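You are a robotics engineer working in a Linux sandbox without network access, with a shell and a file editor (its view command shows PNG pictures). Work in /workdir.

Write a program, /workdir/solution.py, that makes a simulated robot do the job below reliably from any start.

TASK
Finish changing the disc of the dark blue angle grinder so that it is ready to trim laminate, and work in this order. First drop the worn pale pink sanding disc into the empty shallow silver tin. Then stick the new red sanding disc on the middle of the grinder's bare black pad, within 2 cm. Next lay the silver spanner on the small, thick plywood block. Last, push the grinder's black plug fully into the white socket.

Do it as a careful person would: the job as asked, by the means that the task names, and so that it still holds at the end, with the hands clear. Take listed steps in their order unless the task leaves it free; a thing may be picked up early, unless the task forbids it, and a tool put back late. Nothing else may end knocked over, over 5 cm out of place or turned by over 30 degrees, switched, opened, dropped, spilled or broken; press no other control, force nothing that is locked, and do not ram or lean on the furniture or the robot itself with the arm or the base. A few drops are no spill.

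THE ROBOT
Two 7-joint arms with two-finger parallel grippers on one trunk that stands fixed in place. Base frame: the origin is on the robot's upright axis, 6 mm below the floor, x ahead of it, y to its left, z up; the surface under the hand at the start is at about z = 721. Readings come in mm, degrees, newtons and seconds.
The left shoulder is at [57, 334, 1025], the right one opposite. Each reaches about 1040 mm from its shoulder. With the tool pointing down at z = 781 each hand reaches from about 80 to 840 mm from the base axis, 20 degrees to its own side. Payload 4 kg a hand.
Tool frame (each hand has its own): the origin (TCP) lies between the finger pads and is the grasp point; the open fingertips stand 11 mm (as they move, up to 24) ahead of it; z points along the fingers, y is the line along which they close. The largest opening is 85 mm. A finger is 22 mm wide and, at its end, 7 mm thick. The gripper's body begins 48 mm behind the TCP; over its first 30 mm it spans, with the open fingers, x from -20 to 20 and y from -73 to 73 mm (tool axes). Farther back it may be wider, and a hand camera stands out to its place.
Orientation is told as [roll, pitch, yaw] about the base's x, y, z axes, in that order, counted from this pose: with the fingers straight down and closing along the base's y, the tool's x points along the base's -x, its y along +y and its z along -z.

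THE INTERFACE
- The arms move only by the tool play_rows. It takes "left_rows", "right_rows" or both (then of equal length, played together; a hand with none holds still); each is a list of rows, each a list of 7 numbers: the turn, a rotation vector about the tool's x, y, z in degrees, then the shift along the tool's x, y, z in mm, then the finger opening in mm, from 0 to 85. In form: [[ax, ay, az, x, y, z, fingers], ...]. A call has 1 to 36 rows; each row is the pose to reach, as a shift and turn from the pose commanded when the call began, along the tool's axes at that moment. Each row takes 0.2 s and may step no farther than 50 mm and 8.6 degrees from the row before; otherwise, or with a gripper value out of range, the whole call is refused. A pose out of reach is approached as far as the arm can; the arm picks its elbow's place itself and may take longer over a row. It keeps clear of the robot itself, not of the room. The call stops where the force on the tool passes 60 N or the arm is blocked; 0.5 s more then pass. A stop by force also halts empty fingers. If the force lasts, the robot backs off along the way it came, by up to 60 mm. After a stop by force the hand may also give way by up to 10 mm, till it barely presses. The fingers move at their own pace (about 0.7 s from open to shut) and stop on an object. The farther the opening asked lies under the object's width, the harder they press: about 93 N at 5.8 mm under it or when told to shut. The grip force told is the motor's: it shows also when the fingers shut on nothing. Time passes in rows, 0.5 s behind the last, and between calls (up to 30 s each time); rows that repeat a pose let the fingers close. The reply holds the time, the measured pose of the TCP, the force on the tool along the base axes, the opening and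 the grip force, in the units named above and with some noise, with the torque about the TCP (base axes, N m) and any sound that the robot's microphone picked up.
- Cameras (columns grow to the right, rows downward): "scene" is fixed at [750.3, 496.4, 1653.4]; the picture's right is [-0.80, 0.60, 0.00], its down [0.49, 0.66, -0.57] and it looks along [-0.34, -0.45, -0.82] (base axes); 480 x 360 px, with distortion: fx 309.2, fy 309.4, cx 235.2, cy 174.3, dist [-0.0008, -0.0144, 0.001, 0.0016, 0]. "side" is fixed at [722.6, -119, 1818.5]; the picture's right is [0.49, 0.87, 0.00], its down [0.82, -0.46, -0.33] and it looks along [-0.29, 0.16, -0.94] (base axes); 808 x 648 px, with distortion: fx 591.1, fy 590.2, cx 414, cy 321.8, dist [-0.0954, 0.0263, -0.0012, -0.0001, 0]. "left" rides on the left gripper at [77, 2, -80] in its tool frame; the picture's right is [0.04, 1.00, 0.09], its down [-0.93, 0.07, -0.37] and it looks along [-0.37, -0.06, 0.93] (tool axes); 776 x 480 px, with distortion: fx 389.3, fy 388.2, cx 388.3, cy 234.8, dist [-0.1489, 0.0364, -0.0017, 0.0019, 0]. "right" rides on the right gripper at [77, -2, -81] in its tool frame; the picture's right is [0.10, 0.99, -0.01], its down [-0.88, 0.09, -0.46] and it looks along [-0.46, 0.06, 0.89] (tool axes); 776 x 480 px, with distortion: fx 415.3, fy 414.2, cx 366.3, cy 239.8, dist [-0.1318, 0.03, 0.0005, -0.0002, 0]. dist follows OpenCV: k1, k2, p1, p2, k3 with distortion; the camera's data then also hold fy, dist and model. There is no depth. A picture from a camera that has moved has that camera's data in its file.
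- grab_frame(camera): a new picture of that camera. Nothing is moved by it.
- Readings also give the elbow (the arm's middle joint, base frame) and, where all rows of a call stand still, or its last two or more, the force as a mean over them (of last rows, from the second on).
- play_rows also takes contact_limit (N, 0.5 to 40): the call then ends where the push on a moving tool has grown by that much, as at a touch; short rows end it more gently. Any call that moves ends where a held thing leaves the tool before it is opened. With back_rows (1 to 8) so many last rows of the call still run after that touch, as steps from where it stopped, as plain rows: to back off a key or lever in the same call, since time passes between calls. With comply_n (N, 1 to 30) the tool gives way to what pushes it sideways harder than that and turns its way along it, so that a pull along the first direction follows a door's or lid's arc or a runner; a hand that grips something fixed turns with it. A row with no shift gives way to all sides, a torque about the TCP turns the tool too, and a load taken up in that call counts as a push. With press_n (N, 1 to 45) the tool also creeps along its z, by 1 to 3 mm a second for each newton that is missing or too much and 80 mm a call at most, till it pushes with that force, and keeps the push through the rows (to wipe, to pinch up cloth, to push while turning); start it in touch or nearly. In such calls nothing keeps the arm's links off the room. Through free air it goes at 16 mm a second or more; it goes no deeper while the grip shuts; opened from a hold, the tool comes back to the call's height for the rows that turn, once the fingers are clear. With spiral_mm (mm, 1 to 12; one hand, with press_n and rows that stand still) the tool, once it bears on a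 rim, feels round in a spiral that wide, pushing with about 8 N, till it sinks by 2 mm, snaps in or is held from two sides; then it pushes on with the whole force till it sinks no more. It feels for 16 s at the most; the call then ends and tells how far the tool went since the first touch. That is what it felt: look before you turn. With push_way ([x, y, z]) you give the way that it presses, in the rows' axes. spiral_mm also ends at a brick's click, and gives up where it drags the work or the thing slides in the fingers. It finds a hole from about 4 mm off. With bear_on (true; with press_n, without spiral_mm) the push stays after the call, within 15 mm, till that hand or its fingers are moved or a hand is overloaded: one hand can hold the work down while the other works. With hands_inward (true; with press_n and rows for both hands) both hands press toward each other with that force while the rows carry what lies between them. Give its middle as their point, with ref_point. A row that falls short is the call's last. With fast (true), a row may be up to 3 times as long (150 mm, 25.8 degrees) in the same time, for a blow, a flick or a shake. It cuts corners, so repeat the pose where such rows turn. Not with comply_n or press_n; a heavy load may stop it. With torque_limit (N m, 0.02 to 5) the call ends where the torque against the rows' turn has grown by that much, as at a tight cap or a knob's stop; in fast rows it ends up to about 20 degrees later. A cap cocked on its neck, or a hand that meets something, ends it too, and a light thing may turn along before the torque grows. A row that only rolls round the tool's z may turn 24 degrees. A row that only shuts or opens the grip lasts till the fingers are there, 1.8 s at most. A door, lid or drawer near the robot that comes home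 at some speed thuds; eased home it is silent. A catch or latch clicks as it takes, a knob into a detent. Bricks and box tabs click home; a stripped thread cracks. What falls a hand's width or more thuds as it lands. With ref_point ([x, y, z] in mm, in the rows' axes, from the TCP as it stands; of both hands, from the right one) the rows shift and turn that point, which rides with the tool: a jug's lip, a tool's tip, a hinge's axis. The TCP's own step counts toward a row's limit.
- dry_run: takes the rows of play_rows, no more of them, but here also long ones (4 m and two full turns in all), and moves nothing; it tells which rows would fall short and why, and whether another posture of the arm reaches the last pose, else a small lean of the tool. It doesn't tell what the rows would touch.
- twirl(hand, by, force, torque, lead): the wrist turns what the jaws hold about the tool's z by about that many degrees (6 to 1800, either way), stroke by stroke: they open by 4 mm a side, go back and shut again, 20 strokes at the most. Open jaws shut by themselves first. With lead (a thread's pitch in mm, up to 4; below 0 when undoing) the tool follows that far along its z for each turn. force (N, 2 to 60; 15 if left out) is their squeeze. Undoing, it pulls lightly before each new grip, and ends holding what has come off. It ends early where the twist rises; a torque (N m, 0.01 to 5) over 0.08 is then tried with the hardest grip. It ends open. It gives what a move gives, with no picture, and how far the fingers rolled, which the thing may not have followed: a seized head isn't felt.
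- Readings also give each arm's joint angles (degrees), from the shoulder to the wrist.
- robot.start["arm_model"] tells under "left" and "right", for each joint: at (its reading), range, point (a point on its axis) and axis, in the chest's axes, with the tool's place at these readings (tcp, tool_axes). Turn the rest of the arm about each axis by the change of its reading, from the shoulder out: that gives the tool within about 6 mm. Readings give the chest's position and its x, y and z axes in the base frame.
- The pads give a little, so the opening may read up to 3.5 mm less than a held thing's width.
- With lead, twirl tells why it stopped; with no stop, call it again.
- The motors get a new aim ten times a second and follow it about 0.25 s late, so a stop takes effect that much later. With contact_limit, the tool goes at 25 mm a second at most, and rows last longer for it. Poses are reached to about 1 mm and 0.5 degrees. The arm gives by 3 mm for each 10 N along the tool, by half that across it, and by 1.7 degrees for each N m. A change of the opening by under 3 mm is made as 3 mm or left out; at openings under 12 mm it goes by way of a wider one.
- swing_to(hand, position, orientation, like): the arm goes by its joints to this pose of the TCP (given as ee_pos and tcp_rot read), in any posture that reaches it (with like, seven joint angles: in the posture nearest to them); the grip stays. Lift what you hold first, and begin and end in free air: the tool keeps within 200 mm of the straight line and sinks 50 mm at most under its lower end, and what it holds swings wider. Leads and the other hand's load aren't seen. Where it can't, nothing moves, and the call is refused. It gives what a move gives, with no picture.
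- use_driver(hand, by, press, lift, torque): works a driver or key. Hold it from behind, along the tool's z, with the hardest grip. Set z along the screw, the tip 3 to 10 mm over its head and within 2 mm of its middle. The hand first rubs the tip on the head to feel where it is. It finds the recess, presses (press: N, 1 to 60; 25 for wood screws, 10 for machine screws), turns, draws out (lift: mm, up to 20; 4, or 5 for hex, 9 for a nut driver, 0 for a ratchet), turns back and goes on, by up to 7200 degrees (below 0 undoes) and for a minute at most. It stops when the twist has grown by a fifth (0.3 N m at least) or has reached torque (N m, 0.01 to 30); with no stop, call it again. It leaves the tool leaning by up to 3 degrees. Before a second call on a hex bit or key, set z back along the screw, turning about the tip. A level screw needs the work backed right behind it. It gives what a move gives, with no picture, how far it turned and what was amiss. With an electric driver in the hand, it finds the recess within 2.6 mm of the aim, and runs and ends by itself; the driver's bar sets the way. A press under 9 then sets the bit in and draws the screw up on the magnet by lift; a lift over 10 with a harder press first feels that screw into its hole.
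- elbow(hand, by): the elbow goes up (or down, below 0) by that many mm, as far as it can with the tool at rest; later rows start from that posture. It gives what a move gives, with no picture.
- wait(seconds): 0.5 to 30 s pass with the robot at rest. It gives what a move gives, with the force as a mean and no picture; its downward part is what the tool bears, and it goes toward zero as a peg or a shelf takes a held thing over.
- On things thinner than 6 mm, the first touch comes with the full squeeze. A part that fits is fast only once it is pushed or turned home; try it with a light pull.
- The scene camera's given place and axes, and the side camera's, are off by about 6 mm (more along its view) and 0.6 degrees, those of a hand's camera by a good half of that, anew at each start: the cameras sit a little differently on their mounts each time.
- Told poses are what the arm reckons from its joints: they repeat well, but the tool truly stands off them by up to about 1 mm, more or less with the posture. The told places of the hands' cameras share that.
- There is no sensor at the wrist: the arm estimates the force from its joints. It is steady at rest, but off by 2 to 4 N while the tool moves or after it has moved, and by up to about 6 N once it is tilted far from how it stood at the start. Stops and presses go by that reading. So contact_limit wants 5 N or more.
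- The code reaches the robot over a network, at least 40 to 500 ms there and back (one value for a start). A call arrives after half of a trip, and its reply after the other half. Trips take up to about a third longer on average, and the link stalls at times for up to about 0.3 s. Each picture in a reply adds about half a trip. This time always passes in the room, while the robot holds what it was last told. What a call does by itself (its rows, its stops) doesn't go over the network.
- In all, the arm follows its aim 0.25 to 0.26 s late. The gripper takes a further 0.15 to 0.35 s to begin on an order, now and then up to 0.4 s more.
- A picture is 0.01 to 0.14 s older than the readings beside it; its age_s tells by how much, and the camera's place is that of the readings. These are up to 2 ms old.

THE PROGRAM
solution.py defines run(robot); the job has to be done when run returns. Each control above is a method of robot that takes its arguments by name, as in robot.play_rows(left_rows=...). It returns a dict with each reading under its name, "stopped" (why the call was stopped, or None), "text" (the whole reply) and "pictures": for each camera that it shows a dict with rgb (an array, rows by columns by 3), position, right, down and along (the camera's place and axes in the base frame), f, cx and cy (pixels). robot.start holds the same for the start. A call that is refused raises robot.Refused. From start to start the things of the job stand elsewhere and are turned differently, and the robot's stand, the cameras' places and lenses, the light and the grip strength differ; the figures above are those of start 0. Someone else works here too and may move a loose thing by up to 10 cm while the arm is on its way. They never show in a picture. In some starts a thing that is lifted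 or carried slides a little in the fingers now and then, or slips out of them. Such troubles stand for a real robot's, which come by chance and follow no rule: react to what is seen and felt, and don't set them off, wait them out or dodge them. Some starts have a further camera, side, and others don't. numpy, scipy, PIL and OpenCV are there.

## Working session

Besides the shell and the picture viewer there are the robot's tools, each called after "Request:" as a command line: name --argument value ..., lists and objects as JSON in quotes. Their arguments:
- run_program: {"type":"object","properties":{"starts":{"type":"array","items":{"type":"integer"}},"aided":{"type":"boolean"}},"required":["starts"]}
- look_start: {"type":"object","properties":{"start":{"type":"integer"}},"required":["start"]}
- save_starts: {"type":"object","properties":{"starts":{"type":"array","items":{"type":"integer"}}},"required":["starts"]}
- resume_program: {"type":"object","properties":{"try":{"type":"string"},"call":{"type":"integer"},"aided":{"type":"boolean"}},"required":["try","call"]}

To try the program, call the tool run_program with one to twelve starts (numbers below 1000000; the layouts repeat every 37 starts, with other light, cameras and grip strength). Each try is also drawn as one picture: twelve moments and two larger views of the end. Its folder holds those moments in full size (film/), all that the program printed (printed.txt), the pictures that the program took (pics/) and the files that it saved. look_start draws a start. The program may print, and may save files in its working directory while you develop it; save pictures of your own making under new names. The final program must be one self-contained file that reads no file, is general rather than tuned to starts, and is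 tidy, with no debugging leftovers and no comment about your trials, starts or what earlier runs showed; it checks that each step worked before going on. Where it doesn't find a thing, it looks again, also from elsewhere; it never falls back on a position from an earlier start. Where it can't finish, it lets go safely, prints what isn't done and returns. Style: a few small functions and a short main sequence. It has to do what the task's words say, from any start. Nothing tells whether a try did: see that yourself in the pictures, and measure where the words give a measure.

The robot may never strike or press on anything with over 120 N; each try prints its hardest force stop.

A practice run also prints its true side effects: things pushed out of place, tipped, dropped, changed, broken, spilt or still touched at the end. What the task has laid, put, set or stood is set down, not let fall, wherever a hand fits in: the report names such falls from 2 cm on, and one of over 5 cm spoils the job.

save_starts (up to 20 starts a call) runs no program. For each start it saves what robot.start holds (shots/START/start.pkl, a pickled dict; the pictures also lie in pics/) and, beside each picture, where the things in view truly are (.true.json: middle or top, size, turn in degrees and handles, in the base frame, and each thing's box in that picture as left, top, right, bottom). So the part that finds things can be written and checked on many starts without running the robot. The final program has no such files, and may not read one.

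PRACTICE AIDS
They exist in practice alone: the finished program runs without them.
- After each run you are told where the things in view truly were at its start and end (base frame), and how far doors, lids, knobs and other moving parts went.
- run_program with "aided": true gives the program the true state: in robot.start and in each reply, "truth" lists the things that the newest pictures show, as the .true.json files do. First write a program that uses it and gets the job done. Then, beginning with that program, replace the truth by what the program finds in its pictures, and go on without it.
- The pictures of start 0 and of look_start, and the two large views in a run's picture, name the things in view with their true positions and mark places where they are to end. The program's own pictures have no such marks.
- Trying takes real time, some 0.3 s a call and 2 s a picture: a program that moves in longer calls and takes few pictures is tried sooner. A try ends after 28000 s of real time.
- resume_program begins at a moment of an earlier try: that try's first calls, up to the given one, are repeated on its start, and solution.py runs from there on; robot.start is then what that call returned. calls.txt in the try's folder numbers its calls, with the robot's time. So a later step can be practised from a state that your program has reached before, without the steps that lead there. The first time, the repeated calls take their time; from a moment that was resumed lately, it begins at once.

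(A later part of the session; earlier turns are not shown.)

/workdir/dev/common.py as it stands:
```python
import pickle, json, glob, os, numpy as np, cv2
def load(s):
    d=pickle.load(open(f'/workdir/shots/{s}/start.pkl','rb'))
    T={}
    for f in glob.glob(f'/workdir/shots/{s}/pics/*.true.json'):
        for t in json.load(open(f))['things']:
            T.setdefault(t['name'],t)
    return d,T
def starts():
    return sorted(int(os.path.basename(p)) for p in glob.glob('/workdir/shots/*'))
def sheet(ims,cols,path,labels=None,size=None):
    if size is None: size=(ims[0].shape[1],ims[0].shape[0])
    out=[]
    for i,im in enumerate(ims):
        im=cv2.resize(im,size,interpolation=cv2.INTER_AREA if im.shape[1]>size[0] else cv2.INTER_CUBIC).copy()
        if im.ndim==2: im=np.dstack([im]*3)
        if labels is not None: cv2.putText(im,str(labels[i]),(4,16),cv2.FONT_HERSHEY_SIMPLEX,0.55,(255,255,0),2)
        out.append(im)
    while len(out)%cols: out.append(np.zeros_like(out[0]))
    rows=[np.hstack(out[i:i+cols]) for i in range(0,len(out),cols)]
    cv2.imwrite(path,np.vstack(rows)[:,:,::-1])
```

View /tmp/a.png

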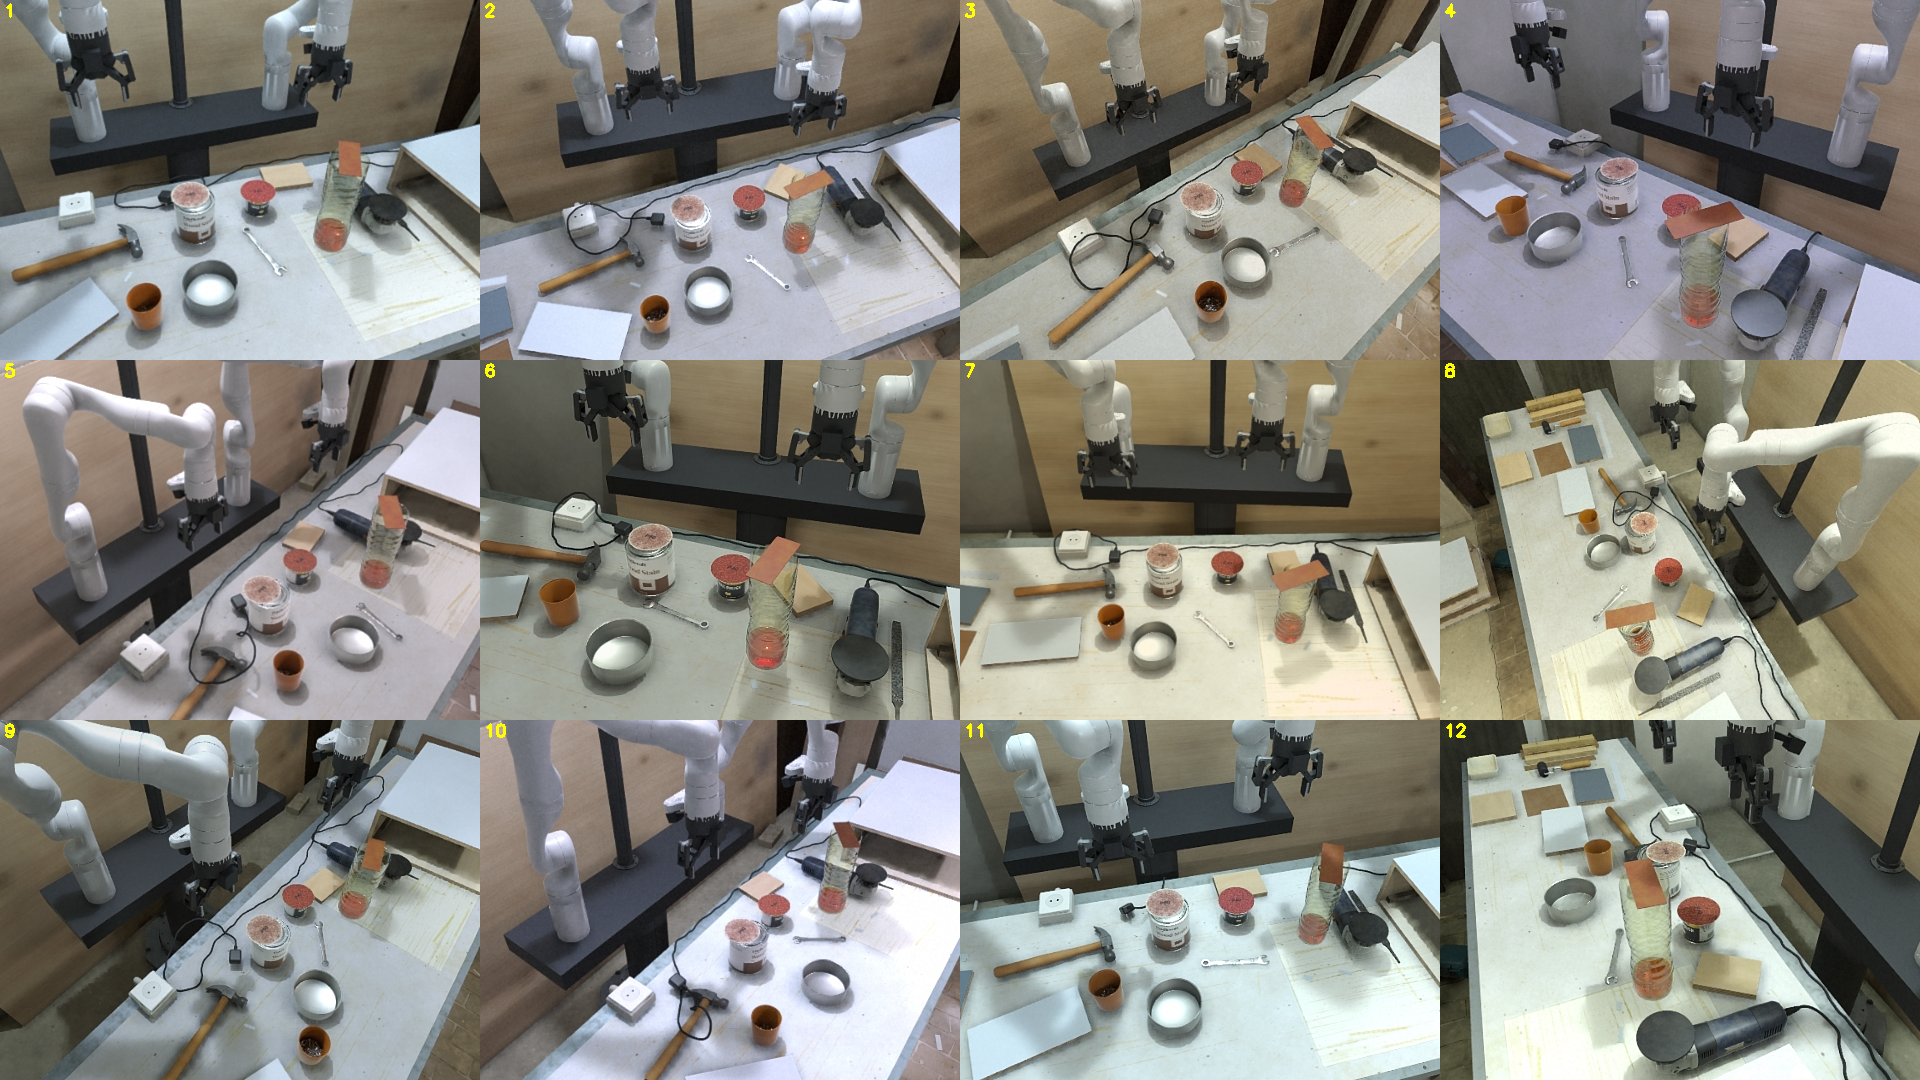

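View /tmp/b.png

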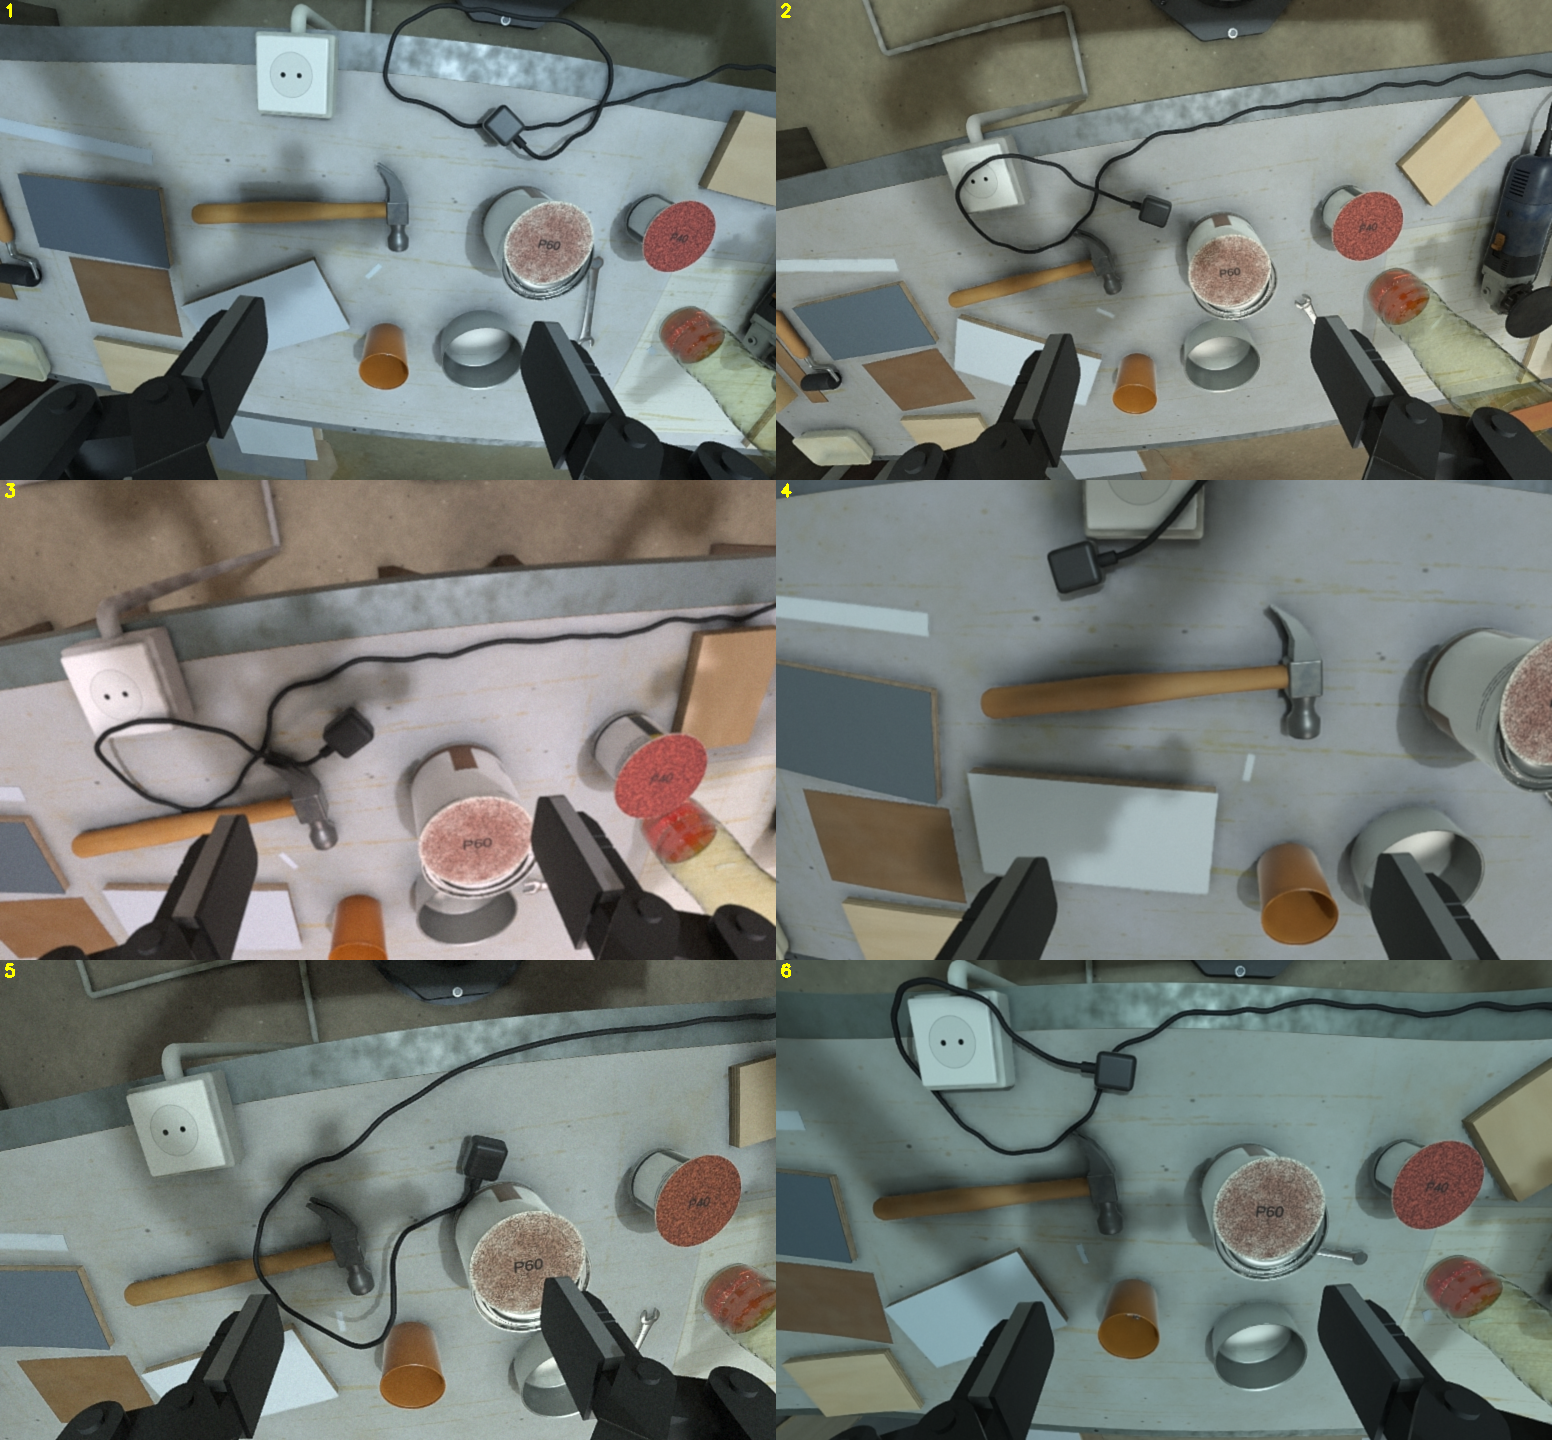

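View /tmp/c.png

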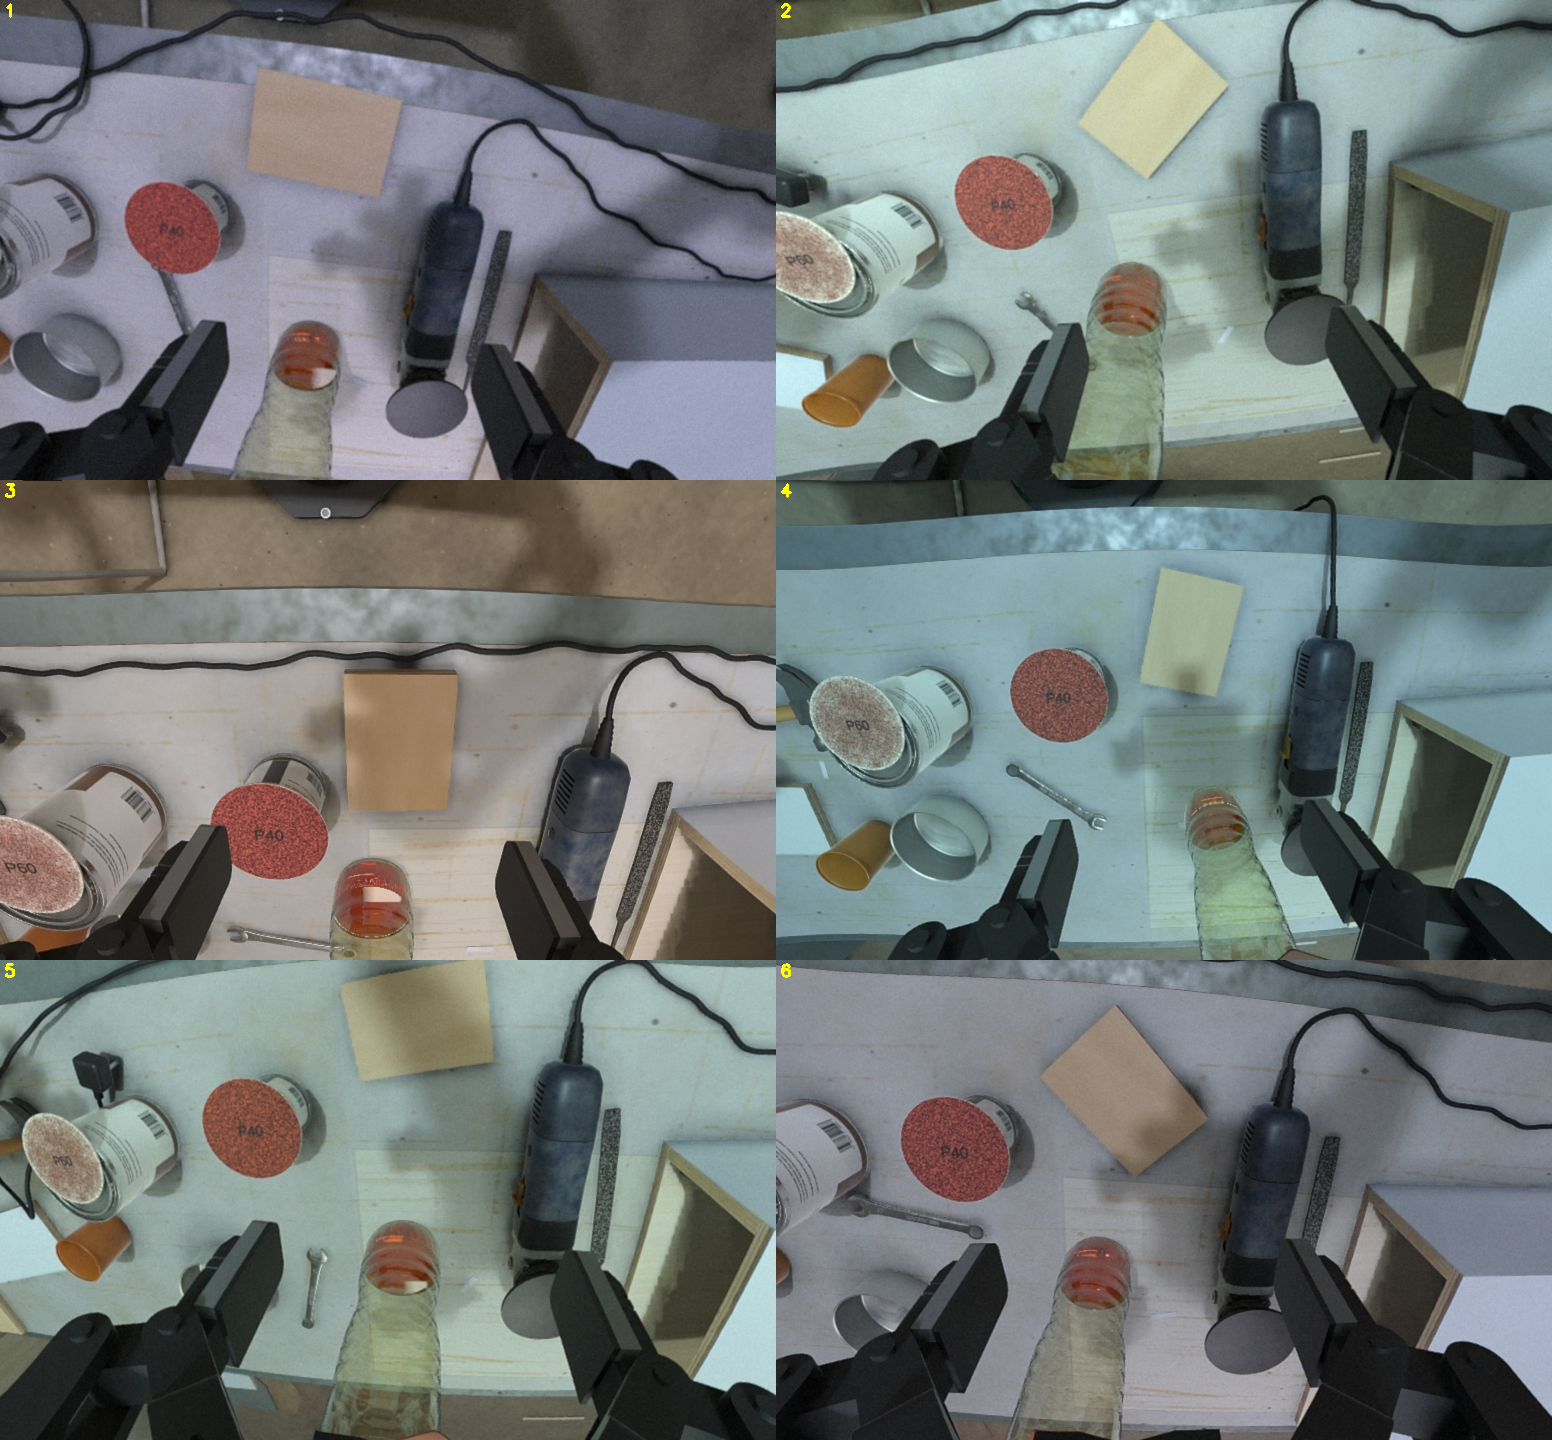

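```bash
cd /workdir/dev; cat >> common.py <<'E'
def proj(p,P):
    P=np.atleast_2d(np.asarray(P,float))-p['position']
    x=P@p['right']; y=P@p['down']; z=P@p['along']
    x=x/z;y=y/z; k1,k2,p1,p2,k3=p['dist']; r=x*x+y*y
    s=1+k1*r+k2*r*r+k3*r**3
    return np.c_[p['f']*(x*s+2*p1*x*y+p2*(r+2*x*x))+p['cx'], p['fy']*(y*s+p1*(r+2*y*y)+2*p2*x*y)+p['cy']]
def crop(p,P,half_mm,out=200):
    u,v=proj(p,P)[0]; z=(np.array(P)-p['position'])@p['along']; h=half_mm*p['f']/z
    s=out/(2*h); M=np.array([[s,0,out/2-s*u],[0,s,out/2-s*v]])
    return cv2.warpAffine(p['rgb'],M,(out,out),flags=cv2.INTER_CUBIC)
E
python3 -c "
from common import *
D={s:load(s) for s in starts()}
S=[s for s in D if 'grinder plug' in D[s][1]][:36]
ims=[crop(D[s][0]['pictures']['right'],np.array(D[s][1]['grinder plug']['centre']),70,200) for s in S]
sheet(ims,9,'/tmp/a.png',[f'{s} t{D[s][1][\"grinder plug\"][\"tilt\"]} y{int(D[s][1][\"grinder plug\"][\"yaw\"])}' for s in S])
ims=[crop(D[s][0]['pictures']['right'],np.array(D[s][1]['socket']['centre']),110,200) for s in S]
sheet(ims,9,'/tmp/b.png',S)
for s in D: print(s,[(c,p['rgb'].shape[:2],int(p['f'])) for c,p in D[s][0]['pictures'].items()], D[s][0]['left_ee_pos'],D[s][0]['right_ee_pos'], D[s][0]['left_tcp_rot'],D[s][0]['right_tcp_rot']) if s<14 else None
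"
```

```text
0 [('scene', (360, 480), 309), ('right', (480, 776), 415), ('left', (480, 776), 389), ('side', (648, 808), 591)] [412.5, 203.6, 1091.6] [410.0, -209.2, 1085.2] [-0.1, -0.1, 0.0] [0.0, -0.1, 0.1]
1 [('scene', (360, 480), 396), ('right', (480, 776), 358), ('left', (480, 776), 345), ('side', (648, 808), 464)] [483.8, 247.5, 995.4] [471.8, -269.4, 1073.4] [0.1, 0.0, -0.1] [0.0, -0.1, 0.0]
2 [('scene', (360, 480), 488), ('right', (480, 776), 350), ('left', (480, 776), 347), ('side', (648, 808), 567)] [498.6, 217.4, 989.9] [419.3, -188.3, 1071.1] [0.0, -0.1, 0.1] [0.0, 0.0, 0.0]
3 [('scene', (360, 480), 341), ('right', (480, 776), 406), ('left', (480, 776), 386), ('side', (648, 808), 569)] [430.2, 161.4, 1067.5] [412.2, -203.9, 1105.9] [-0.1, -0.1, -0.1] [0.0, 0.0, -0.1]
4 [('scene', (360, 480), 391), ('right', (480, 776), 427), ('left', (480, 776), 341), ('side', (648, 808), 664)] [518.4, 162.1, 991.0] [515.2, -357.7, 989.7] [0.0, 0.0, -0.1] [0.0, 0.0, 0.0]
5 [('scene', (360, 480), 498), ('right', (480, 776), 386), ('left', (480, 776), 380), ('side', (648, 808), 525)] [450.3, 303.8, 1095.8] [429.0, -165.8, 1089.3] [0.0, 0.0, -0.1] [0.0, 0.0, 0.0]
6 [('scene', (360, 480), 474), ('right', (480, 776), 365), ('left', (480, 776), 392), ('side', (648, 808), 583)] [510.4, 187.8, 1013.9] [484.0, -246.4, 1040.4] [0.0, -0.1, 0.0] [0.0, -0.1, 0.0]
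7 [('scene', (360, 480), 483), ('right', (480, 776), 420), ('left', (480, 776), 422), ('side', (648, 808), 623)] [442.1, 127.1, 1056.6] [478.0, -259.1, 1015.5] [0.0, 0.0, 0.1] [0.0, -0.1, 0.0]
8 [('scene', (360, 480), 296), ('right', (480, 776), 364), ('left', (480, 776), 332), ('side', (648, 808), 725)] [430.7, 161.9, 1064.1] [417.1, -193.9, 1137.9] [0.0, -0.1, 0.0] [0.0, 0.0, -0.2]
9 [('scene', (360, 480), 360), ('right', (480, 776), 387), ('left', (480, 776), 371), ('side', (648, 808), 657)] [494.0, 226.6, 1011.0] [491.9, -231.6, 995.2] [0.0, -0.1, 0.1] [0.1, -0.1, 0.0]
10 [('scene', (360, 480), 493), ('right', (480, 776), 442), ('left', (480, 776), 389), ('side', (648, 808), 817)] [517.6, 166.8, 1036.9] [422.2, -182.7, 1064.1] [-0.1, -0.1, -0.1] [0.0, 0.0, 0.0]
11 [('scene', (360, 480), 416), ('right', (480, 776), 392), ('left', (480, 776), 386), ('side', (648, 808), 466)] [473.1, 268.6, 1070.1] [533.1, -105.9, 976.9] [0.0, -0.1, 0.1] [0.0, 0.0, 0.0]
12 [('scene', (360, 480), 450), ('right', (480, 776), 414), ('left', (480, 776), 351), ('side', (648, 808), 699)] [441.8, 126.8, 1071.3] [502.9, -207.3, 1046.4] [0.0, 0.0, 0.0] [0.2, -0.1, -0.2]
13 [('scene', (360, 480), 334), ('right', (480, 776), 404), ('left', (480, 776), 418), ('side', (648, 808), 613)] [417.8, 192.8, 1160.1] [415.8, -196.3, 1117.6] [0.0, 0.0, 0.0] [0.1, 0.0, 0.0]
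```

View /tmp/a.png

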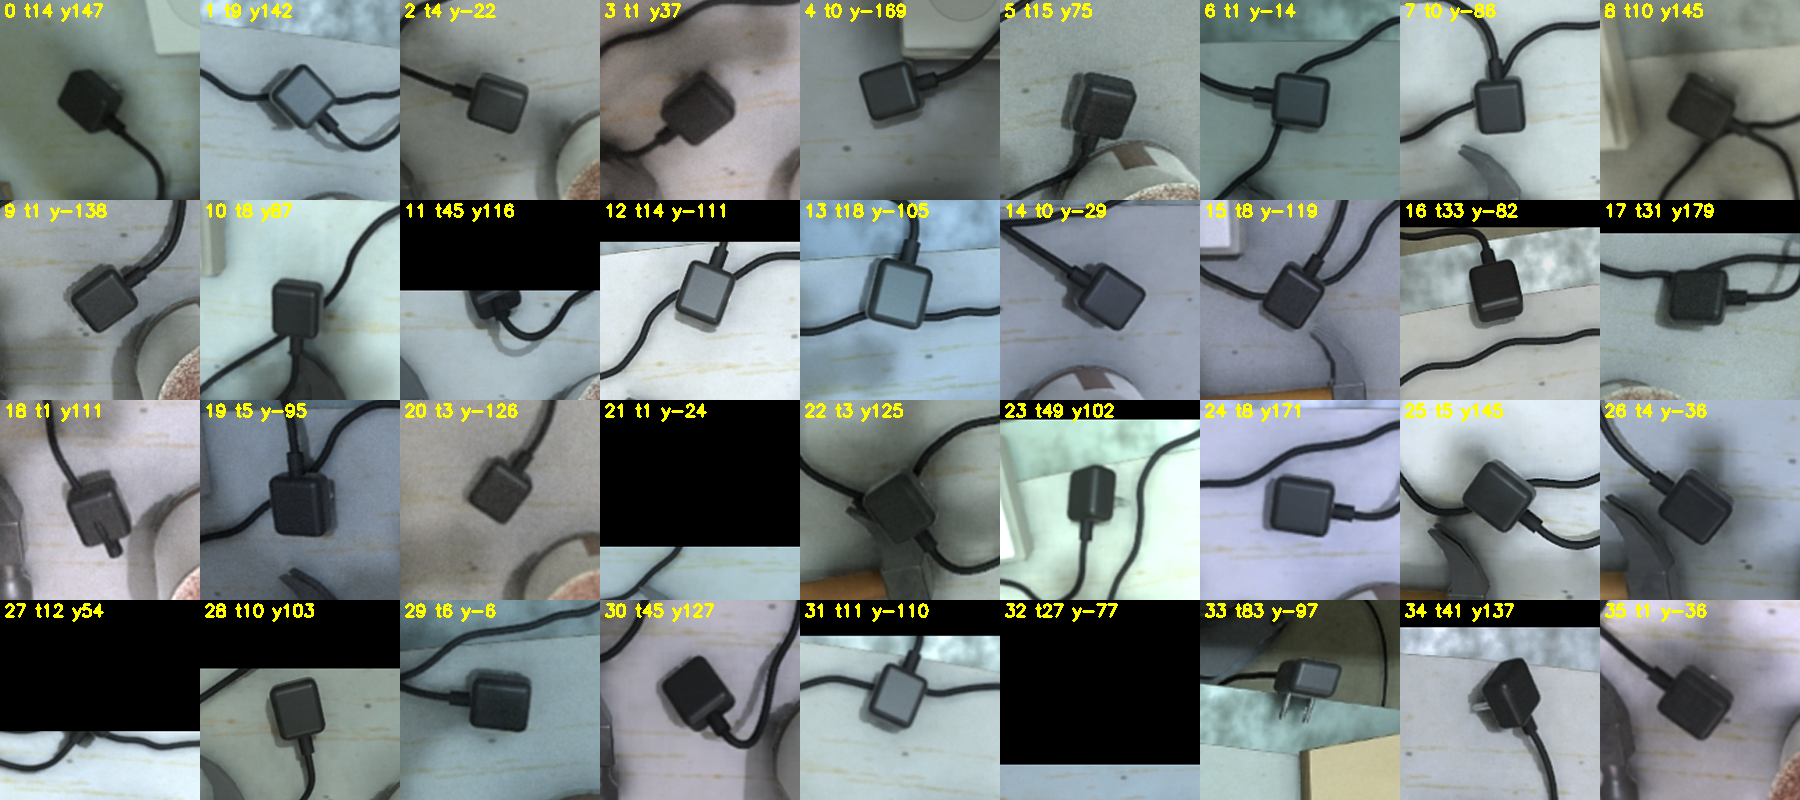

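View /tmp/b.png

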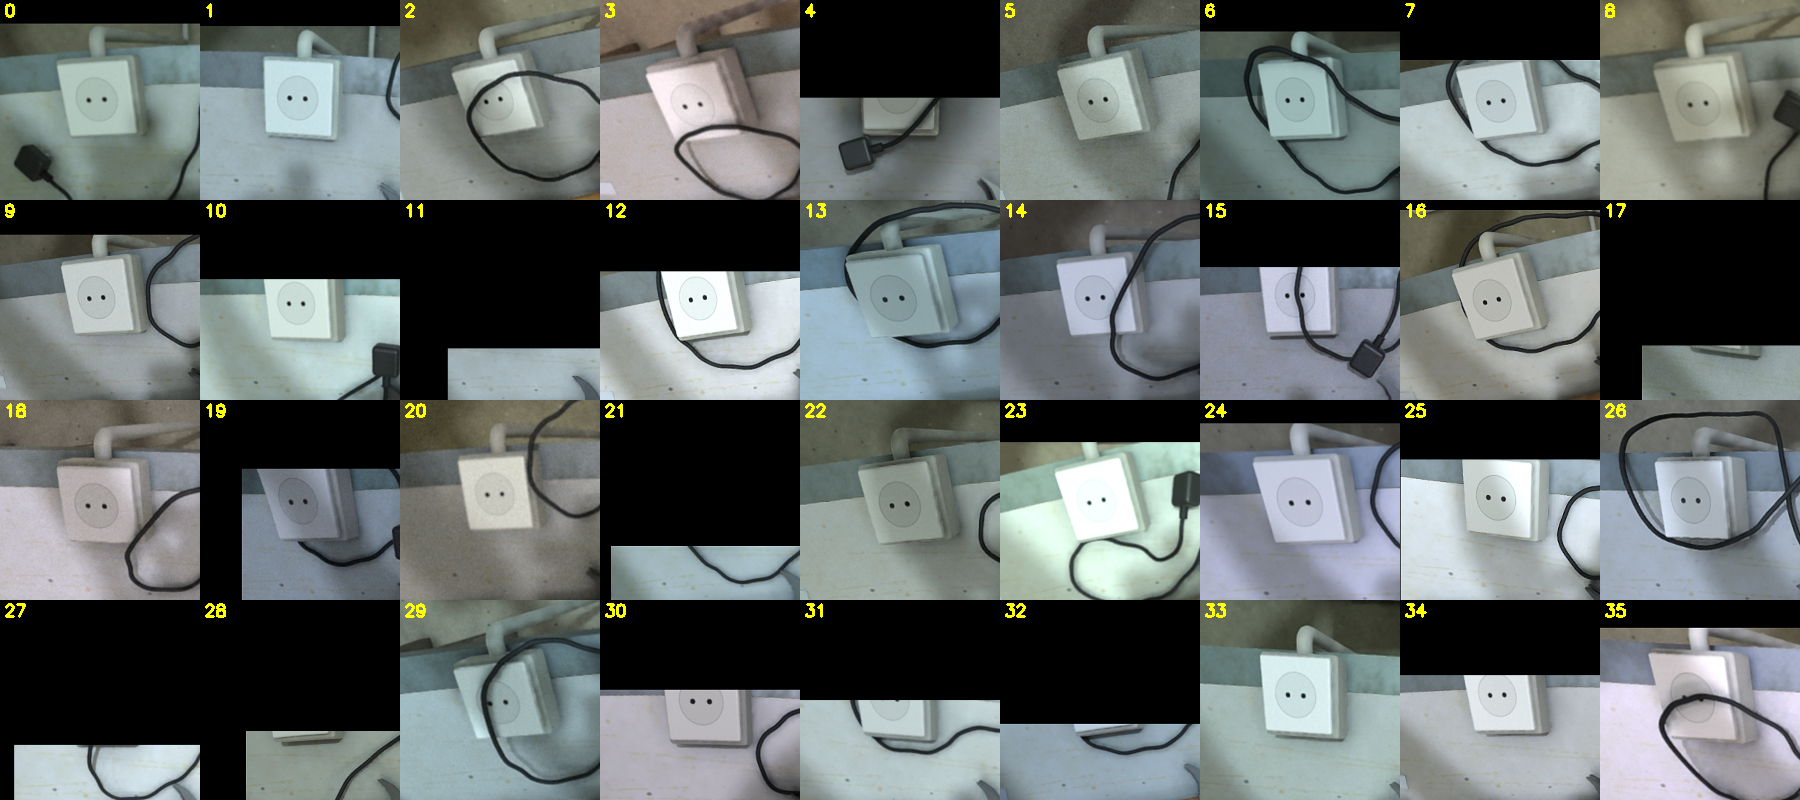

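```bash
cd /workdir/dev; cat > base0.py <<'E'
import numpy as np, cv2, pickle, time
from scipy.spatial.transform import Rotation as Rot
DOWN = np.diag([-1.0, 1.0, -1.0])
UP = np.array([0,0,1.0])
def unit(v): 
    v=np.asarray(v,float); return v/np.linalg.norm(v)
def rpy(r,p,y): return Rot.from_euler('xyz',[r,p,y],degrees=True).as_matrix()@DOWN
def to_rpy(R): return Rot.from_matrix(R@DOWN).as_euler('xyz',degrees=True)
def heading(a): return np.array([np.cos(np.radians(a)),np.sin(np.radians(a)),0])
def turn(axis,a): return Rot.from_rotvec(unit(axis)*np.radians(a)).as_matrix()
def frame(z,y):
    z=unit(z); x=unit(np.cross(y,z)); return np.c_[x,np.cross(z,x),z]
class Rig:
    def __init__(s,robot):
        s.robot=robot; s.last=robot.start; s.open={h:min(85,robot.start[h+'_width']) for h in('left','right')}
        s.truth={}; s.note(robot.start); s.shots=[]
    def note(s,r):
        s.last=r
        for t in r.get('truth',[]) or []: s.truth[t['name']]=t
        return r
    def pose(s,h): return np.array(s.last[h+'_ee_pos'],float), rpy(*s.last[h+'_tcp_rot'])
    def move(s,h,p=None,R=None,w=None,step=40,astep=7,hold=0,**kw):
        p0,R0=s.pose(h)
        p=p0 if p is None else np.asarray(p,float); R=R0 if R is None else R
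        if w is not None: s.open[h]=w
        d=R0.T@(p-p0); a=Rot.from_matrix(R0.T@R).as_rotvec(degrees=True)
        n=int(max(1,np.ceil(np.linalg.norm(d)/step),np.ceil(np.linalg.norm(a)/astep)))
        if n+hold>36:
            s.move(h,(p+p0)/2,R0@Rot.from_rotvec(a/2,degrees=True).as_matrix(),w,step,astep,0,**kw)
            return s.move(h,p,R,w,step,astep,hold,**kw)
        rows=[[*(a*k/n),*(d*k/n),s.open[h]] for k in range(1,n+1)]
        rows+= [rows[-1]]*hold
        r=s.note(s.robot.play_rows(**{h+'_rows':[[float(x) for x in q] for q in rows]},**kw))
        pp,RR=s.pose(h)
        print(f'{h} t={r["time_s"]} to',p.round(1),'err',(pp-p).round(1),round(Rot.from_matrix(RR.T@R).magnitude()*57.3,1),'w',r[h+'_width'],r[h+'_grasp_force'],'F',r[h+'_ft_force'],'q',r[h+'_joint angles'],'el',r[h+'_elbow'],r['stopped'] or '')
        return r
    def look(s,c):
        r=s.note(s.robot.grab_frame(camera=c)); p=r['pictures'][c]; return p
E
cat > e1.py <<'E'
def run(robot):
    g=Rig(robot)
    print(robot.start.keys()); print(robot.start.get('truth'))
    r=g.move('right',[350,-100,1100],rpy(0,0,90)); print(r['text']); print(r.keys(), r['pictures'].keys())
    r=robot.grab_frame(camera='right'); print(r['text']); print(r.keys()); print({k:v for k,v in r['pictures']['right'].items() if k!='rgb'})
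    g.move('right',[350,-100,1100],rpy(0,0,0))
    g.move('left',[380,250,1100],rpy(0,0,0))
    # left camera looks toward -y
    g.move('left',[380,250,1150],rpy(0,0,-90))
    g.move('left',[380,200,1150],rpy(0,-60,-90))
    g.look('left')
    g.move('right',[380,-60,1130],rpy(0,0,90))
    for w in (85,40,20,0):
        g.move('right',w=w,hold=4); g.look('left')
    g.move('right',[380,-60,1130],rpy(0,0,0)); g.look('left'); g.look('right')
    P=np.array(g.truth['grinder plug']['centre'])
    g.move('right',P+[0,0,150],rpy(0,0,0),w=85); g.look('right')
    for yaw in (0,60,120):
        g.move('right',P+[0,0,70],rpy(0,0,yaw)); g.look('right')
    print(g.truth['grinder plug'])
    print(robot.dry_run(right_rows=[[0,0,0,0,0,-900,85]])['text'])
E
cat base0.py e1.py > ../solution.py
```

```text
(no output)
```

Request:
run_program --starts '[0]' --aided true

```text
start 0: the program crashed; ended at 13 s after 7 calls; force stops 0; side effects: none; picture: runs/003_start0/film.png
truly, at the start (base frame, mm): used sanding disc middle [503.0, -62.0, 835.0], turned 97.0 degrees; shallow tin middle [728.0, -24.0, 746.0], turned -179.0 degrees; new coarse disc middle [473.0, 122.0, 788.0], turned 97.0 degrees; grinder pad face top [615.0, 422.0, 817.0], turned 97.0 degrees; spanner middle [671.0, 134.0, 725.0], turned -13.0 degrees; plywood block middle [378.0, 264.0, 729.0], turned -35.0 degrees; grinder plug middle [485.0, -458.0, 741.0], turned 147.0 degrees; socket middle [400.0, -367.0, 751.0], turned 97.0 degrees; glue spreader middle [553.0, 275.0, 986.0], turned 149.0 degrees; cut-off glue bottle middle [553.0, 275.0, 853.0], turned 124.0 degrees; small wax polish tin middle [473.0, 122.0, 754.0], turned 97.0 degrees; wood stain tin middle [522.0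, -55.0, 778.0], turned 97.0 degrees; grinder cord middle [358.0, 254.0, 731.0]; claw hammer middle [566.0, -349.0, 735.0], turned 104.0 degrees; grinder switch middle [526.0, 380.0, 750.0], slid to 0.0 (shut 0.0, open 10.0); grinder pad middle [615.0, 422.0, 811.0], turned to 0.0 degrees (shut 0.0, open 360.0)
truly, at the end (base frame, mm): used sanding disc middle [503.0, -62.0, 835.0], turned 97.0 degrees; shallow tin middle [728.0, -24.0, 746.0], turned -179.0 degrees; new coarse disc middle [473.0, 122.0, 788.0], turned 97.0 degrees; grinder pad face top [615.0, 422.0, 817.0], turned 97.0 degrees; spanner middle [671.0, 134.0, 725.0], turned -13.0 degrees; plywood block middle [378.0, 264.0, 729.0], turned -35.0 degrees; grinder plug middle [485.0, -458.0, 741.0], turned 147.0 degrees; socket middle [400.0, -367.0, 751.0], turned 97.0 degrees; glue spreader middle [553.0, 275.0, 986.0], turned 149.0 degrees; cut-off glue bottle middle [553.0, 275.0, 853.0], turned 124.0 degrees; wood stain tin middle [522.0, -55.0, 778.0], turned 97.0 degrees; small wax polish tin middle [473.0, 122.0, 754.0], turned 97.0 degrees; grinder cord middle [358.0, 254.0, 731.0]; claw hammer middle [566.0, -349.0, 735.0], turned 104.0 degrees
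truly, parts that move: grinder switch slides from 0 (shut) to 10 (open) mm: 0 at the start, 0 to 0 on the way, 0 at the end; grinder pad turns from 0 (shut) to 360 (open) degrees: 0 at the start, 0 to 0 on the way, 0 at the end
 [-0.13, 0.27, -0.06]
right_width: 85.2
right_grasp_force: 0.0
right_joint angles: [-8.2, 51.1, -114.2, 86.7, 49.5, 110.8, 175.3]
right_elbow: [379.0, -390.0, 1292.8]
right joints allow a turn about the tool's z of: [360.0, 0.0]
chest position: [0.2, -0.0, 1024.8]
chest axes: [[1.0, 0.0, 0.0], [0.0, 1.0, 0.0], [0.0, 0.0, 1.0]]
dict_keys(['stopped', 'text', 'time_s', 'left_ee_pos', 'left_tcp_rot', 'left_ft_force', 'left_ft_torque', 'left_width', 'left_grasp_force', 'left_joint angles', 'left_elbow', 'right_ee_pos', 'right_tcp_rot', 'right_ft_force', 'right_ft_torque', 'right_width', 'right_grasp_force', 'right_joint angles', 'right_elbow', "right joints allow a turn about the tool's z of", 'chest position', 'chest axes', 'truth', 'pictures']) dict_keys([])
taken
dict_keys(['stopped', 'text', 'taken', 'truth', 'pictures'])
{'position': array([ 351.8, -177.2, 1180.6]), 'right': array([-0.9943, -0.1062,  0.0128]), 'down': array([-0.0882,  0.8818,  0.4633]), 'along': array([-0.0604,  0.4596, -0.8861]), 'f': 415.3, 'cx': 366.3, 'cy': 239.8, 'fy': 414.2, 'dist': array([-0.1318,  0.03  ,  0.0005, -0.0002,  0.    ]), 'model': 'radial', 'age_s': 0.046}
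right t=6.7 to [ 350. -100. 1100.] err [0.7 0.  0.1] 0.5 w 85.2 0.1 F [-0.7, -1.3, 1.3] q [-15.9, 32.6, -92.1, 86.3, 32.6, 94.3, 105.7] el [269.0, -402.2, 1382.9] 
left t=7.7 to [ 380.  250. 1100.] err [-0.2 -0.5  0.1] 0.4 w 85.2 0.0 F [-1.1, 0.5, -0.6] q [-52.7, 22.3, -92.3, 92.8, 22.4, 87.9, 139.4] el [143.9, 460.1, 1416.1] 
left t=10.6 to [ 380.  250. 1150.] err [ -0.4  -0.7 -11.6] 18.8 w 85.2 0.0 F [0.9, 0.8, 0.6] q [-33.6, 50.1, -122.9, 85.9, 46.1, 117.4, 175.4] el [317.0, 520.0, 1298.9] 
left t=13.0 to [ 380.  200. 1150.] err [ 0.   0.3 -0.2] 0.1 w 85.2 0.1 F [0.0, 2.0, -1.0] q [-31.6, 92.5, -165.7, 106.3, 59.1, 100.9, 175.5] el [409.0, 566.1, 1008.0] 
Traceback (most recent call last):
  File "solution.py", line 50, in run
    g.move('right',[380,-60,1130],rpy(0,0,90))
    ~~~~~~^^^^^^^^^^^^^^^^^^^^^^^^^^^^^^^^^^^^
  File "solution.py", line 23, in move
    p0,R0=s.pose(h)
          ~~~~~~^^^
  File "solution.py", line 21, in pose
    def pose(s,h): return np.array(s.last[h+'_ee_pos'],float), rpy(*s.last[h+'_tcp_rot'])
                                   ~~~~~~^^^^^^^^^^^^^
KeyError: 'right_ee_pos'
```

```bash
cd /workdir/dev; sed -i "s/        s.last=r$/        if 'time_s' in r: s.last=r/" base0.py; cat > e1.py <<'E'
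def run(robot):
    g=Rig(robot)
    g.move('left',[380,250,1100],rpy(0,0,0))
    g.move('left',[380,230,1150],rpy(0,0,90))
    g.move('left',[380,200,1150],rpy(0,60,90))
    g.move('right',[380,-100,1130],rpy(0,0,-90))
    for w in (85,40,20,0):
        g.move('right',w=w,hold=4); g.look('left')
    g.move('right',[380,-100,1130],rpy(0,0,0)); g.look('left'); g.look('right')
    g.move('right',[380,-100,1130],rpy(0,0,-180)); g.look('left')
    P=np.array(g.truth['grinder plug']['centre'])
    g.move('right',P+[0,0,150],rpy(0,0,-90),w=85); 
    g.move('right',P+[0,0,150],rpy(0,0,0),w=85); g.look('right')
    for yaw in (0,-33,-123,-213):
        g.move('right',P+[0,0,60],rpy(0,0,yaw)); g.look('right')
    print(g.truth['grinder plug'])
    print(robot.dry_run(right_rows=[[0,0,0,0,0,-900,85]])['text'])
E
cat base0.py e1.py > ../solution.py
```

```text
(no output)
```

Request:
run_program --starts '[0]' --aided true

```text
start 0: the program ran to its end; ended at 46 s after 29 calls; force stops 0; side effects: none; picture: runs/004_start0/film.png
truly, at the start (base frame, mm): used sanding disc middle [503.0, -62.0, 835.0], turned 97.0 degrees; shallow tin middle [728.0, -24.0, 746.0], turned -179.0 degrees; new coarse disc middle [473.0, 122.0, 788.0], turned 97.0 degrees; grinder pad face top [615.0, 422.0, 817.0], turned 97.0 degrees; spanner middle [671.0, 134.0, 725.0], turned -13.0 degrees; plywood block middle [378.0, 264.0, 729.0], turned -35.0 degrees; grinder plug middle [485.0, -458.0, 741.0], turned 147.0 degrees; socket middle [400.0, -367.0, 751.0], turned 97.0 degrees; glue spreader middle [553.0, 275.0, 986.0], turned 149.0 degrees; cut-off glue bottle middle [553.0, 275.0, 853.0], turned 124.0 degrees; small wax polish tin middle [473.0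, 122.0, 754.0], turned 97.0 degrees; wood stain tin middle [522.0, -55.0, 778.0], turned 97.0 degrees; grinder cord middle [358.0, 254.0, 731.0]; claw hammer middle [566.0, -349.0, 735.0], turned 104.0 degrees; grinder switch middle [526.0, 380.0, 750.0], slid to 0.0 (shut 0.0, open 10.0); grinder pad middle [615.0, 422.0, 811.0], turned to 0.0 degrees (shut 0.0, open 360.0)
truly, at the end (base frame, mm): used sanding disc middle [503.0, -62.0, 835.0], turned 97.0 degrees; shallow tin middle [728.0, -24.0, 746.0], turned -179.0 degrees; new coarse disc middle [473.0, 122.0, 788.0], turned 97.0 degrees; grinder pad face top [615.0, 422.0, 817.0], turned 97.0 degrees; spanner middle [671.0, 134.0, 725.0], turned -13.0 degrees; plywood block middle [378.0, 264.0, 729.0], turned -35.0 degrees; grinder plug middle [485.0, -458.0, 741.0], turned 147.0 degrees; socket middle [400.0, -367.0, 751.0], turned 97.0 degrees; claw hammer middle [566.0, -349.0, 735.0], turned 104.0 degrees; glue spreader middle [553.0, 275.0, 986.0], turned 149.0 degrees; laminate chip middle [642.0, -248.0, 722.0], turned -122.0 degrees; grey drawer front middle [634.0, -685.0, 728.0], turned 91.0 degrees; white drawer front middle [749.0, -375.0, 728.0], turned 99.0 degrees; white edging strip middle [534.0, -740.0, 722.0], turned -91.0 degrees; amber screw tub middle [686.0, -180.0, 759.0], turned 71.0 degrees; cut-off glue bottle middle [553.0, 275.0, 853.0], turned 124.0 degrees
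truly, parts that move: grinder switch slides from 0 (shut) to 10 (open) mm: 0 at the start, 0 to 0 on the way, 0 at the end; grinder pad turns from 0 (shut) to 360 (open) degrees: 0 at the start, 0 to 0 on the way, 0 at the end
.5] el [89.7, 457.9, 1424.8] 
right t=10.0 to [ 380. -100. 1130.] err [-0.2  0.8 -0.2] 0.3 w 85.2 0.0 F [0.4, -0.5, 1.0] q [3.5, 15.4, -44.2, 77.6, 10.8, 91.2, 43.3] el [168.0, -331.1, 1432.0] 
right t=11.6 to [ 379.8  -99.2 1129.8] err [-0.1 -0.3  0. ] 0.2 w 85.2 0.0 F [0.0, -0.4, 0.9] q [3.3, 15.4, -44.3, 77.7, 10.8, 91.2, 43.5] el [167.1, -331.0, 1432.0] 
right t=14.3 to [ 379.7  -99.5 1129.8] err [0. 0. 0.] 0.0 w 39.6 0.1 F [0.0, -0.5, 0.8] q [3.3, 15.4, -44.3, 77.7, 10.8, 91.2, 43.5] el [167.1, -331.0, 1432.0] 
right t=16.7 to [ 379.7  -99.5 1129.8] err [ 0.   0.  -0.1] 0.0 w 20.0 0.3 F [0.1, -0.5, 0.8] q [3.3, 15.4, -44.3, 77.7, 10.8, 91.2, 43.5] el [167.1, -331.0, 1432.0] 
right t=19.0 to [ 379.7  -99.5 1129.7] err [0.1 0.  0.1] 0.0 w 0.0 74.0 F [0.1, -0.5, 0.9] q [3.3, 15.4, -44.3, 77.7, 10.8, 91.2, 43.5] el [167.1, -331.0, 1432.0] 
right t=22.4 to [ 380. -100. 1130.] err [ 0.5 -0.2  0.3] 0.4 w 0.0 74.1 F [0.1, 1.5, 0.6] q [-8.8, 21.3, -66.0, 77.4, 19.1, 93.2, 125.5] el [203.9, -361.0, 1419.2] 
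right t=28.7 to [ 380. -100. 1130.] err [-0.5 -0.6 -0.2] 0.3 w 0.0 73.8 F [0.6, -0.3, -0.1] q [14.8, 12.8, -27.2, 78.0, 5.8, 90.7, -41.5] el [149.0, -313.0, 1435.8] 
right t=32.1 to [ 485. -458.  891.] err [3.  0.2 1.9] 0.5 w 84.8 0.0 F [0.5, 0.8, 1.3] q [-35.8, 31.4, -28.3, 99.1, 17.8, 53.9, 91.0] el [232.0, -462.0, 1386.0] 
right t=35.4 to [ 485. -458.  891.] err [-0.3  0.4 -0.2] 0.4 w 84.8 0.1 F [-0.3, -0.8, -0.8] q [-50.1, 38.9, -53.0, 99.7, 35.8, 59.5, 164.3] el [221.0, -535.2, 1355.1] 
right t=36.8 to [ 485. -458.  801.] err [ 0.3 -0.2 -0.7] 0.3 w 84.8 0.0 F [-0.7, 0.2, -0.8] q [-45.6, 46.9, -45.5, 104.3, 44.1, 48.5, 157.8] el [268.0, -553.0, 1314.8] 
right t=38.7 to [ 485. -458.  801.] err [-0.4  0.1  0.8] 0.1 w 84.8 0.1 F [1.0, 1.8, 1.2] q [-41.3, 43.6, -37.6, 104.7, 36.7, 44.6, 131.3] el [271.0, -524.0, 1331.9] 
right t=42.1 to [ 485. -458.  801.] err [-0.3 -0.5 -0.2] 0.2 w 84.8 0.1 F [0.9, -0.4, 0.8] q [-26.4, 38.1, -13.8, 105.3, 13.6, 38.2, 61.8] el [288.8, -450.0, 1357.1] 
right t=45.6 to [ 485. -458.  801.] err [ 0.   0.  -0.1] 0.4 w 84.8 0.0 F [-0.8, -0.8, -0.7] q [-9.1, 37.1, 11.2, 106.2, -10.8, 37.6, -6.6] el [311.1, -376.2, 1360.0] 
{'name': 'grinder plug', 'centre': [485.0, -458.0, 741.0], 'size': [34.0, 38.0, 41.0], 'yaw': 147.0, 'tilt': 14, 'foot_top_z': [717.0, 766.0]}
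right hand would fall short: row 1 (row 1: joint 6 at its end (1 is at the shoulder); short by 450.0 mm and 0.0 degrees; no clear posture reaches the last pose from here)
```

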